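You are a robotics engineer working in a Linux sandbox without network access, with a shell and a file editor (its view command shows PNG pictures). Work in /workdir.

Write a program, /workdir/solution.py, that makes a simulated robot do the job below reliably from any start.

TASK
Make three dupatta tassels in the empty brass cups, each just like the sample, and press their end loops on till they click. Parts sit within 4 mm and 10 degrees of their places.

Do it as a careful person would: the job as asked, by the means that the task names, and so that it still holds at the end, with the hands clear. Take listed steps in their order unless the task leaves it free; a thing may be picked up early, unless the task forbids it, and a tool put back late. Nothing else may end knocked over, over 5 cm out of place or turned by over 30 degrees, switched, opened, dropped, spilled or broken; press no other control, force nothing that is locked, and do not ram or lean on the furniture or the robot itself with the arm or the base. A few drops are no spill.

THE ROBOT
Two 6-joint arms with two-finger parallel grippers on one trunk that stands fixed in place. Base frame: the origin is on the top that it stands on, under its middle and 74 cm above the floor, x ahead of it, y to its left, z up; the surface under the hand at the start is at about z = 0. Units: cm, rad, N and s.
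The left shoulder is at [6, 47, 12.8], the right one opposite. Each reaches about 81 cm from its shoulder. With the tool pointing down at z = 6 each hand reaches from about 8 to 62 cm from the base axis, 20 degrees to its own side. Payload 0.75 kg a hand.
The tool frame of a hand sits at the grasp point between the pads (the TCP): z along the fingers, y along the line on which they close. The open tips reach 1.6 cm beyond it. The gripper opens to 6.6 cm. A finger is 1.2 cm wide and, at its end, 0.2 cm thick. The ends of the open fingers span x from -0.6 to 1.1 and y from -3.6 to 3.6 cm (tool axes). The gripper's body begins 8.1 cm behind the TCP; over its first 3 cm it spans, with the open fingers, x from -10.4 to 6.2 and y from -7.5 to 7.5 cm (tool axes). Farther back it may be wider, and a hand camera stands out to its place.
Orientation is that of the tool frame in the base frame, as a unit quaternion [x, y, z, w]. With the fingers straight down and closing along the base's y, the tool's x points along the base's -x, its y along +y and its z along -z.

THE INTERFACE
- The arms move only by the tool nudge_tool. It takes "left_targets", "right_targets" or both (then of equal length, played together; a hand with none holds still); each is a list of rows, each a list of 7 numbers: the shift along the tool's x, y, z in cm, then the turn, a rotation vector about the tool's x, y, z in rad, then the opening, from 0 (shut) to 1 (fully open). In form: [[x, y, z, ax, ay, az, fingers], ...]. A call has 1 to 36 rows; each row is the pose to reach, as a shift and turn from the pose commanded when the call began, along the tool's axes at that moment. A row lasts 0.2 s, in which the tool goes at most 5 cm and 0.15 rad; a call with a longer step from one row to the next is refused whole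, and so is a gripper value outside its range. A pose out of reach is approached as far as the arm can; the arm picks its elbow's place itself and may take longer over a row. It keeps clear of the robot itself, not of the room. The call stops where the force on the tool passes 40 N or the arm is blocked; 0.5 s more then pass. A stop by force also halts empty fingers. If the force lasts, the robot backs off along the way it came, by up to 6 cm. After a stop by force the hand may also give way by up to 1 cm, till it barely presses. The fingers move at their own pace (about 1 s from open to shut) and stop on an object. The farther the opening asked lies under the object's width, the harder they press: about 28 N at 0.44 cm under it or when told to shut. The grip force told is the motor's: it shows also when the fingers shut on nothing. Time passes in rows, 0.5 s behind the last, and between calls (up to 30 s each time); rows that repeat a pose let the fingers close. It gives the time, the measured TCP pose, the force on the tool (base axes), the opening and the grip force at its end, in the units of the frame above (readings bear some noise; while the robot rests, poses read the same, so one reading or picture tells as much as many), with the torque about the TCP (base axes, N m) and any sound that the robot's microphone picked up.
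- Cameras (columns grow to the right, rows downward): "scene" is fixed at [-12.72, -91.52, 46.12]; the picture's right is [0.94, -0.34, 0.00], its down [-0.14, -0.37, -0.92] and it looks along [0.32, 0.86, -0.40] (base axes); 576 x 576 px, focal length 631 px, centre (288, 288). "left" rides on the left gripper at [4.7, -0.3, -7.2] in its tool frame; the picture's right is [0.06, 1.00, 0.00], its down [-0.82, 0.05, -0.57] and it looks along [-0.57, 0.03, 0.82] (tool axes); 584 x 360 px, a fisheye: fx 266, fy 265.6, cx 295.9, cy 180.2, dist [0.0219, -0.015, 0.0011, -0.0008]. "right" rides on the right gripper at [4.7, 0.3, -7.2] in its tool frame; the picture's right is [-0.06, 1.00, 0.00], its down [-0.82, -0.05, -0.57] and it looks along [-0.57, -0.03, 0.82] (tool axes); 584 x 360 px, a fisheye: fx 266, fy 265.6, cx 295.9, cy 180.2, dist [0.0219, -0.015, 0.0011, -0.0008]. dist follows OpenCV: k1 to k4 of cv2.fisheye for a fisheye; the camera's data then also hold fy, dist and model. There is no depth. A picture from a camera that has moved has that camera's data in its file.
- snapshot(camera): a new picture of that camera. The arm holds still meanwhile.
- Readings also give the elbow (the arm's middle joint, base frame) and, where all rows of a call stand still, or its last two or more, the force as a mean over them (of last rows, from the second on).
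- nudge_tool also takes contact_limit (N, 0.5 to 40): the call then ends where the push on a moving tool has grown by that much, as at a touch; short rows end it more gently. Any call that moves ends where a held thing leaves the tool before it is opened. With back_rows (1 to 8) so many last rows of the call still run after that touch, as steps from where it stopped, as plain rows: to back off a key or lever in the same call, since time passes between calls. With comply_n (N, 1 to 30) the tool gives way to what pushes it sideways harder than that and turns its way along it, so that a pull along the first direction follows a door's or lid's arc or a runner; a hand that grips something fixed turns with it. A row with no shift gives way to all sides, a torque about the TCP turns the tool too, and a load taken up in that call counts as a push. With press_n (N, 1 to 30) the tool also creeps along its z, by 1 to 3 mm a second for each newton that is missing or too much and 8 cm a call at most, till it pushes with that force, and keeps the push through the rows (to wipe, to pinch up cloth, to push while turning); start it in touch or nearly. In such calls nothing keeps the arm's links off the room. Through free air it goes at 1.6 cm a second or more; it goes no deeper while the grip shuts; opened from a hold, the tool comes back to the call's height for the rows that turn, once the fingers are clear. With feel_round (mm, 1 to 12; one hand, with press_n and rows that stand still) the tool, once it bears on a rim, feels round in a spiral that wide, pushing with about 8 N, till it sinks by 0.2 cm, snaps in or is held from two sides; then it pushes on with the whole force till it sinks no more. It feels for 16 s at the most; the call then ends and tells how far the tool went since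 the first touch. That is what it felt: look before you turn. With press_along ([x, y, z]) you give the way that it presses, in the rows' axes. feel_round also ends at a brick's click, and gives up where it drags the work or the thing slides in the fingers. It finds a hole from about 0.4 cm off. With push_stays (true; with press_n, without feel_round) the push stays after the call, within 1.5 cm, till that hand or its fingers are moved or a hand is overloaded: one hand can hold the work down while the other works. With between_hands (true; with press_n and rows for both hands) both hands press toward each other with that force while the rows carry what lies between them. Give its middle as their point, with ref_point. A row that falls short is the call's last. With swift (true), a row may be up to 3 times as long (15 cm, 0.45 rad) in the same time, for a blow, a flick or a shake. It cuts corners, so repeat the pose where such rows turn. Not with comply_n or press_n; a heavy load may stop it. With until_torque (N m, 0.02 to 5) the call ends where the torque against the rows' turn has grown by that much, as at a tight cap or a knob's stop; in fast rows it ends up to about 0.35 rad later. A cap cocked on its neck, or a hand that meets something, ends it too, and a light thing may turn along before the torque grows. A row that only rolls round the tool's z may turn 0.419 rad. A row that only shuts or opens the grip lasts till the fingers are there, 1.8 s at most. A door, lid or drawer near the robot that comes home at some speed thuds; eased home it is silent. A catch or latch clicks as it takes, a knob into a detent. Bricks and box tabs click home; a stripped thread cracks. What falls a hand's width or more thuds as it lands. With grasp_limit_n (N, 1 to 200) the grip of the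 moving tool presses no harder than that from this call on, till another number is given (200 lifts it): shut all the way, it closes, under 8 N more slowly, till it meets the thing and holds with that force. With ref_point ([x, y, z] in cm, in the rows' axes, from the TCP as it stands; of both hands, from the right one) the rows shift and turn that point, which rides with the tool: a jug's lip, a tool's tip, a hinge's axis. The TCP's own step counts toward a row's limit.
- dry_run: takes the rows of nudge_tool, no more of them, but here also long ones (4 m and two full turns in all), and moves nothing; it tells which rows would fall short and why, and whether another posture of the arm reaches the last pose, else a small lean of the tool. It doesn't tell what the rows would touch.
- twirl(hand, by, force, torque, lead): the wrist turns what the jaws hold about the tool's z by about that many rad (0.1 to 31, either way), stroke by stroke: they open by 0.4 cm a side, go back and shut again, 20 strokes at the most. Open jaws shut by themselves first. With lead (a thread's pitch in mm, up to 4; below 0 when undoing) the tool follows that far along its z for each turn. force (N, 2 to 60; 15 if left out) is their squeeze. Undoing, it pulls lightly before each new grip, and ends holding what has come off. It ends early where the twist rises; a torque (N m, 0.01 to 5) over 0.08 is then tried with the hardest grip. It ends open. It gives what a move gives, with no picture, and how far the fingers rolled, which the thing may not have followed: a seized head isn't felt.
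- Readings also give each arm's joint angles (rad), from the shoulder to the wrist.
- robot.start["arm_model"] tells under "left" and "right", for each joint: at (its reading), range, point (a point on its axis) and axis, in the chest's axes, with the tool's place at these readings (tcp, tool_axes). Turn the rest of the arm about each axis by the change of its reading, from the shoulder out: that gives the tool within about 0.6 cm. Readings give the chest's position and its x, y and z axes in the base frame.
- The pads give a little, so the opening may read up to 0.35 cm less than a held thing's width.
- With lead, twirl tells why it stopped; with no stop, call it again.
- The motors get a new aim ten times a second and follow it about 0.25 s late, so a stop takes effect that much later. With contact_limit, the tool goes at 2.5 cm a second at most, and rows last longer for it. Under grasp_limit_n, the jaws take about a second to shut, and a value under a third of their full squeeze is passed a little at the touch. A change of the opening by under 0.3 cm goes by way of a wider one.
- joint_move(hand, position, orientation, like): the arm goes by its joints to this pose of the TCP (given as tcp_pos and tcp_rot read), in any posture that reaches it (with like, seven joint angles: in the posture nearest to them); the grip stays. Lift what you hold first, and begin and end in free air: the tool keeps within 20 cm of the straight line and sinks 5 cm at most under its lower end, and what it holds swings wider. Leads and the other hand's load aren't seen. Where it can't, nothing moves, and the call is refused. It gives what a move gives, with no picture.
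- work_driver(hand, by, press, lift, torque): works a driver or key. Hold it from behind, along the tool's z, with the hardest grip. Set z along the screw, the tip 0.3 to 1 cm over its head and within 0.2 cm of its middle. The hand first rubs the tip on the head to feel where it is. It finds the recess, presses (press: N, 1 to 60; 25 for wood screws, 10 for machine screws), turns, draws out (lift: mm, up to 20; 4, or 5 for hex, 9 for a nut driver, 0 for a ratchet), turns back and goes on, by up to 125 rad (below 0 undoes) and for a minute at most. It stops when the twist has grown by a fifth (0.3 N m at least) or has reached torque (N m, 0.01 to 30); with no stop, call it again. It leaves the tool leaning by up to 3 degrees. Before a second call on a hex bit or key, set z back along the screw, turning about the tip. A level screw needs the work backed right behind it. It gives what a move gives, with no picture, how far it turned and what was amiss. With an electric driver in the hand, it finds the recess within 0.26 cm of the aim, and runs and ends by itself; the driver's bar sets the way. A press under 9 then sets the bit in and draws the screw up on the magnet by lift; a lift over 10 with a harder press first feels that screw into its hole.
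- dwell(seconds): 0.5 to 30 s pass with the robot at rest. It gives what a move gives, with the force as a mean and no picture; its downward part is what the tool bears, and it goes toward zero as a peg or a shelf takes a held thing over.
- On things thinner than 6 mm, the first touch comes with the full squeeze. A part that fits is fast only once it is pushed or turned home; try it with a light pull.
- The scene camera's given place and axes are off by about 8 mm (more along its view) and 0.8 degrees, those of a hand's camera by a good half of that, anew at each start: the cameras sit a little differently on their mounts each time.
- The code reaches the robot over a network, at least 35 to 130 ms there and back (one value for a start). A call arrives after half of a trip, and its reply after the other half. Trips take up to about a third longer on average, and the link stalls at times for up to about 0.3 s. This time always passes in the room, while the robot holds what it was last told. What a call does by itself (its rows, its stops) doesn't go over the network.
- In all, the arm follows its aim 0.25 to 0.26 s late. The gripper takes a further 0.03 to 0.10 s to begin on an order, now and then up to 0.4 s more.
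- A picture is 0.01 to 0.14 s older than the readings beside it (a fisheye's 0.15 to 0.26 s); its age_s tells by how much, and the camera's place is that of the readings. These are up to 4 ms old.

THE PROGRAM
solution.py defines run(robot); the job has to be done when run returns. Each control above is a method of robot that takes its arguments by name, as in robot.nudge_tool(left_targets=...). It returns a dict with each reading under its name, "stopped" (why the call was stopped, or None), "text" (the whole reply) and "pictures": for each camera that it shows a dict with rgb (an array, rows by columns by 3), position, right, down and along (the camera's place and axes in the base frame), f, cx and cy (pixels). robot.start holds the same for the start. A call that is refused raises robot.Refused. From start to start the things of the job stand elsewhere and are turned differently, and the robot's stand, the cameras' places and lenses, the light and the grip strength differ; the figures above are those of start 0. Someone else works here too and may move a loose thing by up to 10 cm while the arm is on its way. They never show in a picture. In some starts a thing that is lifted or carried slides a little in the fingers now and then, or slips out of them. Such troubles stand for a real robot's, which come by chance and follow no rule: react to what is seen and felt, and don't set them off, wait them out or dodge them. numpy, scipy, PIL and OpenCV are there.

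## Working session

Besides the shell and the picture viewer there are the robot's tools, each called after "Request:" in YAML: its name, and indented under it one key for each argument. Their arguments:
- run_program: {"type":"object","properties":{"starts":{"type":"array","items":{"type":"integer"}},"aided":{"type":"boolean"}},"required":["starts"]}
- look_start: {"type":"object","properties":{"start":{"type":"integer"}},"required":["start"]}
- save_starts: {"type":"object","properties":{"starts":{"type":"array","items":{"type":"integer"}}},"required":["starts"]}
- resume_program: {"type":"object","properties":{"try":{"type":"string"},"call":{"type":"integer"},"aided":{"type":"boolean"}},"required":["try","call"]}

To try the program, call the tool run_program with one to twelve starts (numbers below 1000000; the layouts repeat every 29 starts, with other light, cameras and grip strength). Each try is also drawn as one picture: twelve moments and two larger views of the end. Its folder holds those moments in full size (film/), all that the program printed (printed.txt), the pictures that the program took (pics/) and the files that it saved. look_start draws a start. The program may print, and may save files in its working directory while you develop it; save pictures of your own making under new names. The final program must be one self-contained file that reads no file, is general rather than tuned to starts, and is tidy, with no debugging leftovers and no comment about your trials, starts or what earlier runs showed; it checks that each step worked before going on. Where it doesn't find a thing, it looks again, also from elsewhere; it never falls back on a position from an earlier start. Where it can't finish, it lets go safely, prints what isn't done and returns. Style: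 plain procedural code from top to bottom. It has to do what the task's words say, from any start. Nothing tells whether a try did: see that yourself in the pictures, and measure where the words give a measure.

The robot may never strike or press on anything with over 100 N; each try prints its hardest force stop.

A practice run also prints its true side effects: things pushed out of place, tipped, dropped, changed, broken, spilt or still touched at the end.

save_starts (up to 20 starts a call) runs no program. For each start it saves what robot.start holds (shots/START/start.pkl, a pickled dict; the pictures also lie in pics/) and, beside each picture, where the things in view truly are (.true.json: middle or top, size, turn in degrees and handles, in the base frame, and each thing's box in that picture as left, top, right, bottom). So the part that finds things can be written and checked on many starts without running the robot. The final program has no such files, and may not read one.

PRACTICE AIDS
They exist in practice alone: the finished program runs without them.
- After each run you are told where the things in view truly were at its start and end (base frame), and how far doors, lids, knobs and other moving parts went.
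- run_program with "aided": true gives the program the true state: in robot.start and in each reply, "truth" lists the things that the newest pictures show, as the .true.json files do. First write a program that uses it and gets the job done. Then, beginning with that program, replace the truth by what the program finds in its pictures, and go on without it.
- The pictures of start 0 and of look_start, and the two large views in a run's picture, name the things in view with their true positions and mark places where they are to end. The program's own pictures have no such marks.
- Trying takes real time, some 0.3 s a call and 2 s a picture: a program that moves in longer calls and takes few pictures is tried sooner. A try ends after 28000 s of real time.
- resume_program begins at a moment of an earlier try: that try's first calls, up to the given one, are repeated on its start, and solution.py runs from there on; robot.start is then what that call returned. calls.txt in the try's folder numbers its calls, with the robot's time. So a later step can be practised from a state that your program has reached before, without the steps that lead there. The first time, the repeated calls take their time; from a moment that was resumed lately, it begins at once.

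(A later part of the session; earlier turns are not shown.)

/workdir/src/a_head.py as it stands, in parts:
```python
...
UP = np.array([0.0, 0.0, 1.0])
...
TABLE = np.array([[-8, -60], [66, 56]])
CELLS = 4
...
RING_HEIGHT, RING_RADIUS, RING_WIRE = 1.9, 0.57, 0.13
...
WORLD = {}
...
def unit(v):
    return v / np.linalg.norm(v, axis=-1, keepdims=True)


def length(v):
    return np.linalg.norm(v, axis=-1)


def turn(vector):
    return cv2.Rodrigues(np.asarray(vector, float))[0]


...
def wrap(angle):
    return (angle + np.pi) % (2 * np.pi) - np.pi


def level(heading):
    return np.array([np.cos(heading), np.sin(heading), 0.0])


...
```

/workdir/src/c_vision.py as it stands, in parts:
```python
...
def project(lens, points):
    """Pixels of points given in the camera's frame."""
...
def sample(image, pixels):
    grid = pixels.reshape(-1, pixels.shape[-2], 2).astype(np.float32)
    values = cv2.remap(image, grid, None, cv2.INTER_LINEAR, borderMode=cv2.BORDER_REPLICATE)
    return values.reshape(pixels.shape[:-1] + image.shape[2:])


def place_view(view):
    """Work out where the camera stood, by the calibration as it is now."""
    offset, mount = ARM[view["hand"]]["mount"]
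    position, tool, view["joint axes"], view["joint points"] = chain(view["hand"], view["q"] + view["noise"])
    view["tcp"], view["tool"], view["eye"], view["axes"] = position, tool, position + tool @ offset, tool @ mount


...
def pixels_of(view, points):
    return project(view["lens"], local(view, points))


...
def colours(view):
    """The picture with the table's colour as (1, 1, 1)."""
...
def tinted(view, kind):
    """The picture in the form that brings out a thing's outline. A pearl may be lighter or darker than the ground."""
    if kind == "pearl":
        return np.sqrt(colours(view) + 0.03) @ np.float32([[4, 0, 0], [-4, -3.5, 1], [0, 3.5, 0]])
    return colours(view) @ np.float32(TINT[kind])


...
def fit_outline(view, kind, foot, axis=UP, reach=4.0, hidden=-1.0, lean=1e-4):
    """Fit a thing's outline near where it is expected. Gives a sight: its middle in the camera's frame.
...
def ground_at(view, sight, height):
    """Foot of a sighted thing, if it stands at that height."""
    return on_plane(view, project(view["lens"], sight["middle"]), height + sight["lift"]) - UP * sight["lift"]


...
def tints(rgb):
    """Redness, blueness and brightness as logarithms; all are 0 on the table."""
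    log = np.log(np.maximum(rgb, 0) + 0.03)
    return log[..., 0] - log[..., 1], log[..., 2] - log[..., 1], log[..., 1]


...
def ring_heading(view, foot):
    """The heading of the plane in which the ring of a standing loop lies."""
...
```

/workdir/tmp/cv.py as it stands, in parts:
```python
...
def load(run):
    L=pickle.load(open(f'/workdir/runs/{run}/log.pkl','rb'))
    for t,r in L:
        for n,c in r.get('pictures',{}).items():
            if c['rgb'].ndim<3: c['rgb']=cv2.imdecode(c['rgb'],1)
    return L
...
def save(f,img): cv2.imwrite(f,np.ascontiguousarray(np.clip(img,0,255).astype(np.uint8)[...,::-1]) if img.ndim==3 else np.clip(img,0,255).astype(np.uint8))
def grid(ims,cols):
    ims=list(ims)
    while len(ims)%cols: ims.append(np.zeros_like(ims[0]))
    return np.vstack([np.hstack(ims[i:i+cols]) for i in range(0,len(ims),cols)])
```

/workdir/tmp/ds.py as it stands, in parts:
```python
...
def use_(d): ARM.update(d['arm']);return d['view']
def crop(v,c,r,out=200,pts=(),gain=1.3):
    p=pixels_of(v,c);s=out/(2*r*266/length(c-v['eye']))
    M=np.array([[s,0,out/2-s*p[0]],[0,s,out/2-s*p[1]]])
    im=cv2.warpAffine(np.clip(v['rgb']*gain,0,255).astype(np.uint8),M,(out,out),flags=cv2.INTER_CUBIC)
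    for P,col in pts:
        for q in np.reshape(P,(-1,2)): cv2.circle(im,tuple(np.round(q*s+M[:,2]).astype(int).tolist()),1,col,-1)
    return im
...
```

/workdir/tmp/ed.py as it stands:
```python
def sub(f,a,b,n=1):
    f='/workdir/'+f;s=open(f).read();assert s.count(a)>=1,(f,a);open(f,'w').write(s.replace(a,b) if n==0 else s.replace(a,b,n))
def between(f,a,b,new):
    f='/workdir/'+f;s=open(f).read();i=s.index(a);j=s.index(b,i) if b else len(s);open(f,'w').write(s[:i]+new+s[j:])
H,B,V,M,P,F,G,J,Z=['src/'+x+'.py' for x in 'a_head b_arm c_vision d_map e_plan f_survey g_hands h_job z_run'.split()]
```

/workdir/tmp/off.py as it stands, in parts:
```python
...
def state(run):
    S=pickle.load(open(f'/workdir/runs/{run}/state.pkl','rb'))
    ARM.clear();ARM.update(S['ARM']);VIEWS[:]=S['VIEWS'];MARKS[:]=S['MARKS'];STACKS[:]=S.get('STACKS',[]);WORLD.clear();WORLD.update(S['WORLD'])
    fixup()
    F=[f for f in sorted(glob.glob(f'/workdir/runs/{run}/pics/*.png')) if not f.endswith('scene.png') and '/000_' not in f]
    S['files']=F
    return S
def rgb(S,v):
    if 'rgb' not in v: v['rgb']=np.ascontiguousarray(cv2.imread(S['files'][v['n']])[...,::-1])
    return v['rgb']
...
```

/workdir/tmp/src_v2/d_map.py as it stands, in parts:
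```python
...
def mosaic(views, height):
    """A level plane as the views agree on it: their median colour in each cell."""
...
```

```bash
cd /workdir; cat > tmp/e1.py <<'E'
from ed import *
sub(V,'np.float32([[4, 0, 0], [-4, -3.5, 1], [0, 3.5, 0]])','np.float32([[2.4, 0, 0], [-2.4, -2.1, 0.6], [0, 2.1, 0]])')
E
python3 tmp/e1.py; cat > tmp/q4.py <<'E'
from ds import *
def directions(count):
    k=np.arange(count)+.5;z=1-2*k/count
    return np.c_[np.sqrt(1-z*z)*np.cos(2.39996*k),np.sqrt(1-z*z)*np.sin(2.39996*k),z]
def circles(middle,axes,radius,height,count=12):
    u=unit(np.cross(axes,middle+1e-3));w=np.cross(axes,u);a=np.arange(count)[:,None]*2*np.pi/count
    return middle+height*axes[:,None]+radius*(np.cos(a)*u[:,None]+np.sin(a)*w[:,None])
def find_hole(view,sight,depth,mode):
    middle,top=sight['middle'],sight['lift']
    axes=directions(12000);axes=axes[-unit(middle+top*axes)[:,0]*axes[:,0]-unit(middle+top*axes)[:,1]*axes[:,1]-unit(middle+top*axes)[:,2]*axes[:,2]>.3]
    im=np.log(cv2.GaussianBlur(colours(view)[...,1],(0,0),.6)+.05)
    ring=lambda r,h:sample(im,project(view['lens'],circles(middle,axes,r,h)))
    inner=np.hstack([ring(.06,top-depth),ring(.15,top-depth)]).mean(1)
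    outer=np.sort(ring(.45,top),1)
    if mode==0: sc=outer.mean(1)-inner
    if mode==1: sc=outer[:,:6].mean(1)-inner
    if mode==2: sc=outer[:,:3].mean(1)-inner
    if mode==3: sc=outer[:,:6].mean(1)-inner+.5*(outer[:,:6].mean(1)-ring(.28,top-.06).mean(1))
    k=sc.argmax();w=np.maximum(sc-.85*sc[k],0)*(axes@axes[k]>.97)
    return unit(w@axes),sc[k]
for kind in('bead','pearl'):
    D=pickle.load(open(f'/workdir/tmp/ds_{kind}.pkl','rb'));D=[d for d in D if (d['held'] and d['foot'][2]>1.5 and not 9<d['foot'][2]<14) or d['foot'][2]<1];S=[fit_outline(use_(d),kind,d['foot'],reach=14) for d in D]
    for depth,mode in((.15,0),(.15,1),(.15,2),(.15,3),(.1,1),(.2,1)):
        R=[];ims=[]
        for d,s in zip(D,S):
            v=use_(d)
            if not s or s['match']<.6: continue
            a,sc=find_hole(v,s,depth,mode);A=v['axes']@a
            R.append([np.degrees(np.arccos(A[2]))-d['tilt'],np.degrees(A@unit((d['foot']-v['eye'])*[1,1,0])) if d['tilt']<3 else 0,sc,d['held'],np.degrees(np.arccos(-unit(s['middle'])@(UP@v['axes'])))])
            if (depth,mode)==(.15,1): ims.append(crop(v,d['foot']+UP*s['lift'],1.6,130,[(project(v['lens'],circles(s['middle'],a[None],.36,s['lift'])),(255,0,255))]))
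        R=np.array(R);Hh=R[:,3]>0
        print(kind,depth,mode,len(R),'held',np.percentile(abs(R[Hh,0]),[50,90,100]),'free',np.percentile(abs(R[~Hh,0]),[50,90,100]),'bias',np.median(R[:,1]).round(1),'score',np.percentile(R[:,2],[0,10,50]),'view angle',np.percentile(R[:,4],[0,50,100]))
        if ims: globals()['I'+kind]=[ims[k] for k in np.argsort(-abs(R[:,0]))[:20]]
save('/workdir/tmp/a.png',grid(Ibead+Ipearl,10))
E
rm -f tmp/a.png; python3 tmp/q4.py
```

```text
bead 0.15 0 73 held [1.17 3.   4.97] free [1.46 3.26 5.03] bias 0.0 score [0.14 0.43 0.64] view angle [30.21 46.74 62.84]<string>:112: RuntimeWarning: invalid value encountered in divide
/workdir/tmp/ds.py:30: RuntimeWarning: invalid value encountered in cast
  for q in np.reshape(P,(-1,2)): cv2.circle(im,tuple(np.round(q*s+M[:,2]).astype(int).tolist()),1,col,-1)
Traceback (most recent call last):
  File "/workdir/tmp/q4.py", line 30, in <module>
    if (depth,mode)==(.15,1): ims.append(crop(v,d['foot']+UP*s['lift'],1.6,130,[(project(v['lens'],circles(s['middle'],a[None],.36,s['lift'])),(255,0,255))]))
                                         ~~~~^^^^^^^^^^^^^^^^^^^^^^^^^^^^^^^^^^^^^^^^^^^^^^^^^^^^^^^^^^^^^^^^^^^^^^^^^^^^^^^^^^^^^^^^^^^^^^^^^^^^^^^^^^^^^^^^
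  File "/workdir/tmp/ds.py", line 30, in crop
    for q in np.reshape(P,(-1,2)): cv2.circle(im,tuple(np.round(q*s+M[:,2]).astype(int).tolist()),1,col,-1)
                                   ~~~~~~~~~~^^^^^^^^^^^^^^^^^^^^^^^^^^^^^^^^^^^^^^^^^^^^^^^^^^^^^^^^^^^^^^
cv2.error: OpenCV(4.12.0) :-1: error: (-5:Bad argument) in function 'circle'
> Overload resolution failed:
>  - Can't parse 'center'. Sequence item with index 0 has a wrong type
>  - Can't parse 'center'. Sequence item with index 0 has a wrong type
```

View /workdir/tmp/a.png

```text
The path /workdir/tmp/a.png does not exist. Please provide a valid path.
```

```bash
cd /workdir; sed -i 's/w=np.maximum(sc-.85\*sc\[k\],0)/w=np.maximum(sc-sc[k]+.15*abs(sc[k])+.01,0)/' tmp/q4.py; python3 tmp/q4.py
```

```text
bead 0.15 0 73 held [1.17 3.05 4.86] free [1.47 3.36 4.97] bias 0.0 score [0.14 0.43 0.64] view angle [30.21 46.74 62.84]
bead 0.15 1 73 held [0.89 2.93 3.98] free [ 1.41  2.28 52.02] bias 0.0 score [-0.01  0.33  0.58] view angle [30.21 46.74 62.84]
bead 0.15 2 73 held [0.92 2.38 4.11] free [ 1.4   2.28 51.8 ] bias -0.2 score [-0.02  0.29  0.55] view angle [30.21 46.74 62.84]
bead 0.15 3 73 held [1.09 2.85 3.68] free [ 1.11  1.87 53.8 ] bias 0.4 score [-0.01  0.41  0.69] view angle [30.21 46.74 62.84]
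bead 0.1 1 73 held [1.98 4.17 5.42] free [ 2.83  4.17 51.19] bias -2.0 score [0.01 0.35 0.58] view angle [30.21 46.74 62.84]
bead 0.2 1 73 held [1.7  4.36 7.87] free [ 1.63  7.32 52.6 ] bias 1.5 score [-0.06  0.27  0.56] view angle [30.21 46.74 62.84]
pearl 0.15 0 71 held [2.13 3.74 4.01] free [ 2.87  5.79 74.49] bias 1.5 score [0.05 0.45 0.74] view angle [36.9  45.91 72.  ]
pearl 0.15 1 71 held [1.43 4.16 5.41] free [ 2.27  6.23 80.7 ] bias 0.9 score [-0.09  0.36  0.59] view angle [36.9  45.91 72.  ]
pearl 0.15 2 71 held [1.25 3.14 5.7 ] free [ 2.09  5.64 81.02] bias 0.4 score [-0.12  0.35  0.57] view angle [36.9  45.91 72.  ]
pearl 0.15 3 71 held [2.27 4.86 5.8 ] free [ 2.29  6.73 83.02] bias 1.6 score [-0.11  0.47  0.68] view angle [36.9  45.91 72.  ]
pearl 0.1 1 71 held [1.39 3.63 4.63] free [ 3.66  6.1  83.25] bias -1.4 score [-0.03  0.36  0.6 ] view angle [36.9  45.91 72.  ]
pearl 0.2 1 71 held [ 4.85 10.33 13.91] free [ 3.31 12.11 60.8 ] bias 3.0 score [-0.12  0.34  0.59] view angle [36.9  45.91 72.  ]
```

View /workdir/tmp/a.png

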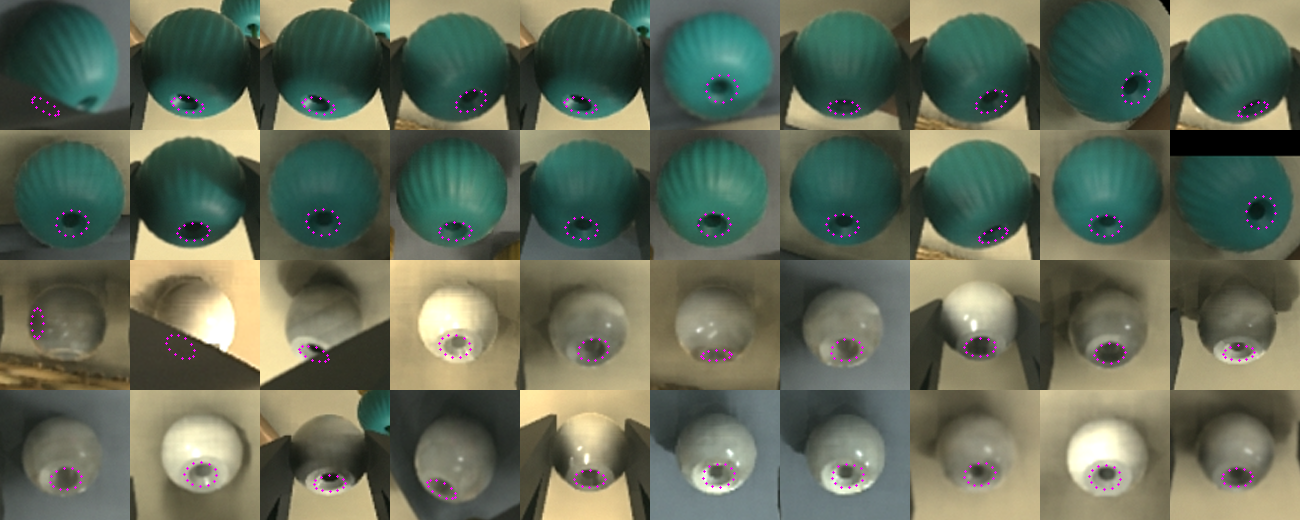

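```bash
cd /workdir; cat > tmp/q5.py <<'E'
from ds import *
exec(open('/workdir/tmp/q4.py').read().split('for kind in')[0].split('\n',1)[1])
rng=np.random.default_rng(0)
kind='cap'
D=pickle.load(open(f'/workdir/tmp/ds_{kind}.pkl','rb'));D=[d for d in D if d['held'] and d['foot'][2]>1.5 and not 8<d['foot'][2]<14.5]
for lean in(.1,.3):
  R=[];ims=[]
  for d in D:
    v=use_(d)
    for k in range(3):
        a0=turn(level(rng.uniform(0,7))*.4*(k>0))@UP
        s=fit_outline(v,kind,d['foot']+.8*(UP-a0),a0,reach=12,lean=lean)
        s=s and fit_outline(v,kind,v['eye']+v['axes']@(s['middle']-s['lift']*s['axis']),v['axes']@s['axis'],reach=3,lean=lean)
        if not s: continue
        A=v['axes']@s['axis'];a,sc=find_hole(v,s,.15,1);B=v['axes']@a
        R.append([k,np.degrees(np.arccos(A[2]))-d['tilt'],np.degrees(A@unit((d['foot']-v['eye'])*[1,1,0])),s['match'],np.degrees(np.arccos(B[2]))-d['tilt'],sc])
        ims.append(crop(v,d['foot']+UP*s['lift'],1.8,130,[(s['pixels'],(255,0,255)),(project(v['lens'],circles(s['middle'],a[None],.36,s['lift'])),(0,0,255))]))
  R=np.array(R)
  for k in(R[:,0]==0,R[:,0]>0): print(lean,k.sum(),'err',np.percentile(abs(R[k,1]),[50,90,100]),'bias',np.median(R[k,2]),'match',np.percentile(R[k,3],[0,10,50]),'hole',np.percentile(abs(R[k,4]),[50,90,100]),np.percentile(R[k,5],[0,10,50]))
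save('/workdir/tmp/a.png',grid([ims[k] for k in np.argsort(-abs(R[:,1]))[:20]],10))
E
rm -f tmp/a.png; python3 tmp/q5.py
```

```text
0.1 36 err [1.11 2.86 3.96] bias -0.5729970831158462 match [0.67 0.76 0.86] hole [ 0.81  2.43 11.35] [0.07 0.41 0.91]
0.1 72 err [ 1.24  4.34 31.04] bias -0.5649725933253151 match [0.49 0.67 0.85] hole [ 0.85  8.49 32.33] [0.06 0.29 0.9 ]
0.3 36 err [1.07 2.9  3.99] bias -0.4900158956901124 match [0.67 0.77 0.85] hole [ 0.78  2.41 11.64] [0.08 0.41 0.91]
0.3 72 err [ 1.15  3.67 31.01] bias -0.5449658400140892 match [0.41 0.73 0.85] hole [  0.82   8.35 110.73] [-0.01  0.21  0.9 ]
```

View /workdir/tmp/a.png

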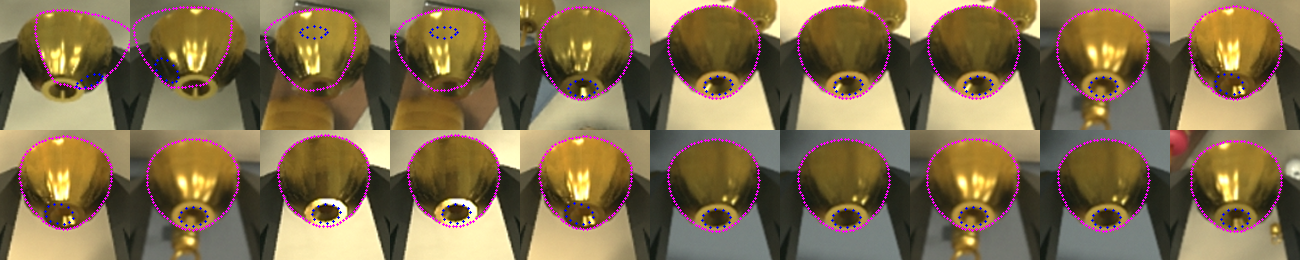

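```bash
cd /workdir; cat > tmp/q6.py <<'E'
from ds import *
exec(open('/workdir/tmp/q4.py').read().split('for kind in')[0].split('\n',1)[1])
def find_ring(view,sight,axes,steps=30):
    middle=sight['middle'];scale=view['lens']['f']/length(middle)
    gold=cv2.GaussianBlur(np.clip(-2.5*tints(colours(view))[1],0,1),(0,0),.06*scale)-.5
    cv2.fillConvexPoly(gold,np.round(sight['pixels']).astype(np.int32),0)
    u=unit(np.cross(axes,middle+1e-3));w=np.cross(axes,u);t=np.arange(steps)[:,None,None]*np.pi/steps
    across=np.cos(t)*u+np.sin(t)*w
    a=np.arange(25)[:,None]*np.pi/12
    ring=project(view['lens'],middle+(RING_HEIGHT-sight['lift']+RING_RADIUS*np.cos(a))*axes[:,None]+RING_RADIUS*np.sin(a)*across[:,:,None])
    sc=(sample(gold,ring[:,:,1:])*(length(np.diff(ring,axis=2))/scale+.05)).sum(2)
    i,j=np.unravel_index(sc.argmax(),sc.shape)
    return axes[j],across[i,j],sc[i,j],ring[i,j]
kind='loop';rng=np.random.default_rng(0)
D=pickle.load(open(f'/workdir/tmp/ds_{kind}.pkl','rb'));R=[];ims=[]
for d in D:
    v=use_(d);up=UP@v['axes']
    if d['foot'][2]>13.5 and not d['held']: continue
    for k in range(2):
        a0=turn(level(rng.uniform(0,7))*.35*(k>0))@UP
        s=fit_outline(v,kind,d['foot']+.65*(UP-a0),a0,reach=12)
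        if not s or s['match']<.4: continue
        ax=directions(5000);t0=time.process_time()
        for it in range(2):
            a,c,sc,ring=find_ring(v,s,ax[ax@(a0@v['axes'])>.82])
            s=fit_outline(v,kind,v['eye']+v['axes']@(s['middle']-s['lift']*a),v['axes']@a,reach=4) or s
        A=v['axes']@a;C=v['axes']@c
        C0=v['axes']@find_ring(v,s,up[None],90)[1]
        e=lambda h:np.degrees(wrap(2*(h-np.radians(d['yaw'])))/2)
        R.append([k,np.degrees(np.arccos(A[2]))-d['tilt'],np.degrees(A@unit((d['foot']-v['eye'])*[1,1,0])),s['match'],e(np.arctan2(C[1],C[0])),e(np.arctan2(C0[1],C0[0])),e(ring_heading(v,ground_at(v,s,d['foot'][2]))),sc,d['held'],time.process_time()-t0])
        ims.append(crop(v,d['foot']+UP*1.3,1.8,130,[(s['pixels'],(255,0,255)),(ring,(0,0,255))]))
R=np.array(R)
for h in(0,1):
  for k in((R[:,0]==0)&(R[:,8]==h),(R[:,0]>0)&(R[:,8]==h)): print(h,k.sum(),'err',np.percentile(abs(R[k,1]),[50,90,100]),'bias',np.median(R[k,2]).round(1),'match',np.percentile(R[k,3],[0,10,50]),'yaw',*[np.percentile(abs(R[k,j]),[50,90,100]) for j in(4,5,6)],'sc',np.percentile(R[k,7],[0,10,50]),R[k,9].mean().round(2))
save('/workdir/tmp/a.png',grid([ims[k] for k in np.argsort(-abs(R[:,1]))[:30]],10))
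E
rm -f tmp/a.png; python3 tmp/q6.py
```

```text
0 30 err [ 2.65 18.24 34.9 ] bias -2.5 match [0.53 0.57 0.91] yaw [ 4.82 34.4  84.44] [ 2.44  9.92 85.47] [ 2.  66.9 79. ] sc [0.04 0.28 0.93] 0.27
0 28 err [ 2.94 21.87 51.44] bias -2.7 match [0.52 0.71 0.94] yaw [ 4.45 31.75 84.37] [ 3.49 10.09 85.48] [ 2.  68.7 79. ] sc [-0.11  0.25  0.93] 0.27
1 18 err [2.39 6.36 7.48] bias -2.6 match [0.86 0.92 0.99] yaw [2.14 4.94 6.18] [ 2.88  5.09 14.13] [2.  4.3 6. ] sc [0.71 0.82 1.08] 0.27
1 18 err [ 5.47  9.56 12.2 ] bias -5.8 match [0.82 0.87 1.  ] yaw [2.61 5.89 7.87] [ 1.6  16.21 31.75] [1.5 4.3 6. ] sc [0.59 0.84 1.08] 0.26
```

View /workdir/tmp/a.png

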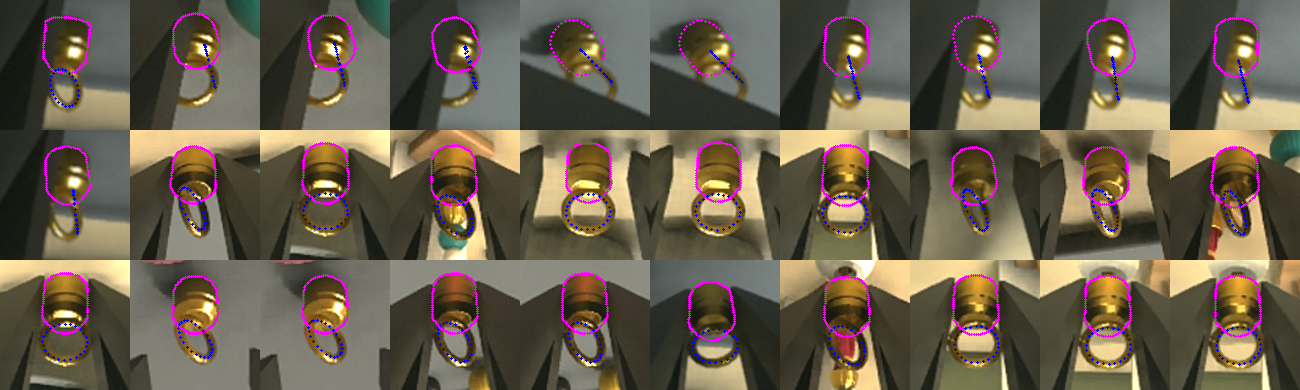

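```bash
cd /workdir; cat > tmp/q7.py <<'E'
exec(open('/workdir/tmp/q6.py').read().split("kind='loop'")[0])
import off
S=state('010_start0');v=S['ALL'][120];rgb(S,v);foot=np.array([30.31,-33.22,.4])
s=fit_outline(v,'loop',foot,reach=12);a,c,sc,ring=find_ring(v,s,(UP@v['axes'])[None],90);C=v['axes']@c
print(np.degrees([ring_heading(v,foot),np.arctan2(C[1],C[0])]),sc,pixels_of(v,foot))
save('/workdir/tmp/a.png',np.hstack([crop(v,foot+1.3*UP,2,360,[(ring,(0,0,255))]),v['rgb']]))
D=[d for d in pickle.load(open(f'/workdir/tmp/ds_loop.pkl','rb')) if d['held']]
for RING_HEIGHT,RING_RADIUS in((1.9,.57),(1.9,.6),(1.95,.57),(1.97,.6),(1.85,.6)):
    R=[]
    for d in D:
        v=use_(d);s=fit_outline(v,'loop',d['foot'],reach=12);ax=directions(8000)
        for it in range(3):
            a,c,sc,ring=find_ring(v,s,ax[ax@s['axis']>.97])
            s=fit_outline(v,'loop',v['eye']+v['axes']@(s['middle']-s['lift']*a),v['axes']@a,reach=4) or s
        R.append([np.degrees(v['axes']@a@unit((d['foot']-v['eye'])*[1,1,0])),sc])
    print(RING_HEIGHT,RING_RADIUS,np.percentile(np.array(R)[:,0],[0,16,50,84,100]),np.mean(R,0)[1])
E
rm -f tmp/a.png; python3 tmp/q7.py
```

```text
[ 32.   -73.42] 0.21515767483564768 [304.7   52.28]
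1.9 0.57 [-11.65  -6.85  -2.37   1.34   6.37] 1.1093971073319482
1.9 0.6 [-13.31  -8.71  -5.15  -3.5    3.89] 1.1415781210747802
1.95 0.57 [-16.06 -12.96  -5.54  -4.5    1.33] 1.0938053421560978
1.97 0.6 [-16.06 -12.99  -8.15  -5.27  -2.79] 1.136432002763465
1.85 0.6 [-9.04 -6.19 -2.3   1.34  8.78] 1.1719566463727586
```

View /workdir/tmp/a.png

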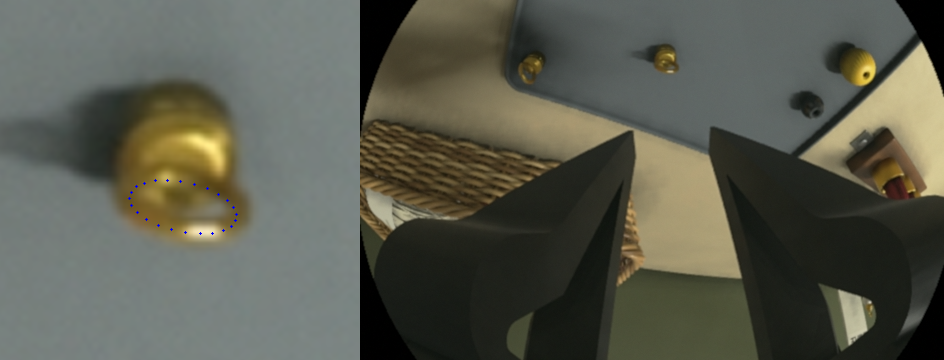

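```bash
cd /workdir; cat > tmp/q8.py <<'E'
from off import *
ims=[]
for run in sys.argv[1:]:
    S=state(run);V=S['ALL'][:23]
    for v in V: rgb(S,v);place_view(v)
    im=np.clip(mosaic(V,1.0)*170,0,255).astype(np.uint8).copy()
    for top,col in((1.3,(255,0,0)),(2.8,(0,0,255)),(9.5,(0,255,0))):
        d=WORLD['clutter'][top];im[(d>0)&(d<.3)]=col
    for f in WORLD['fixtures']: cv2.circle(im,np.round((np.array(f[:2])-TABLE[0])*CELLS).astype(int)[::-1].tolist(),int(f[2]*CELLS),(255,255,0),1)
    ims.append(im[::-1,::-1])
save('/workdir/tmp/a.png',grid(ims,3))
E
rm -f tmp/a.png; python3 tmp/q8.py 010_start{0,2,5,7,15,22}
```

```text
(no output)
```

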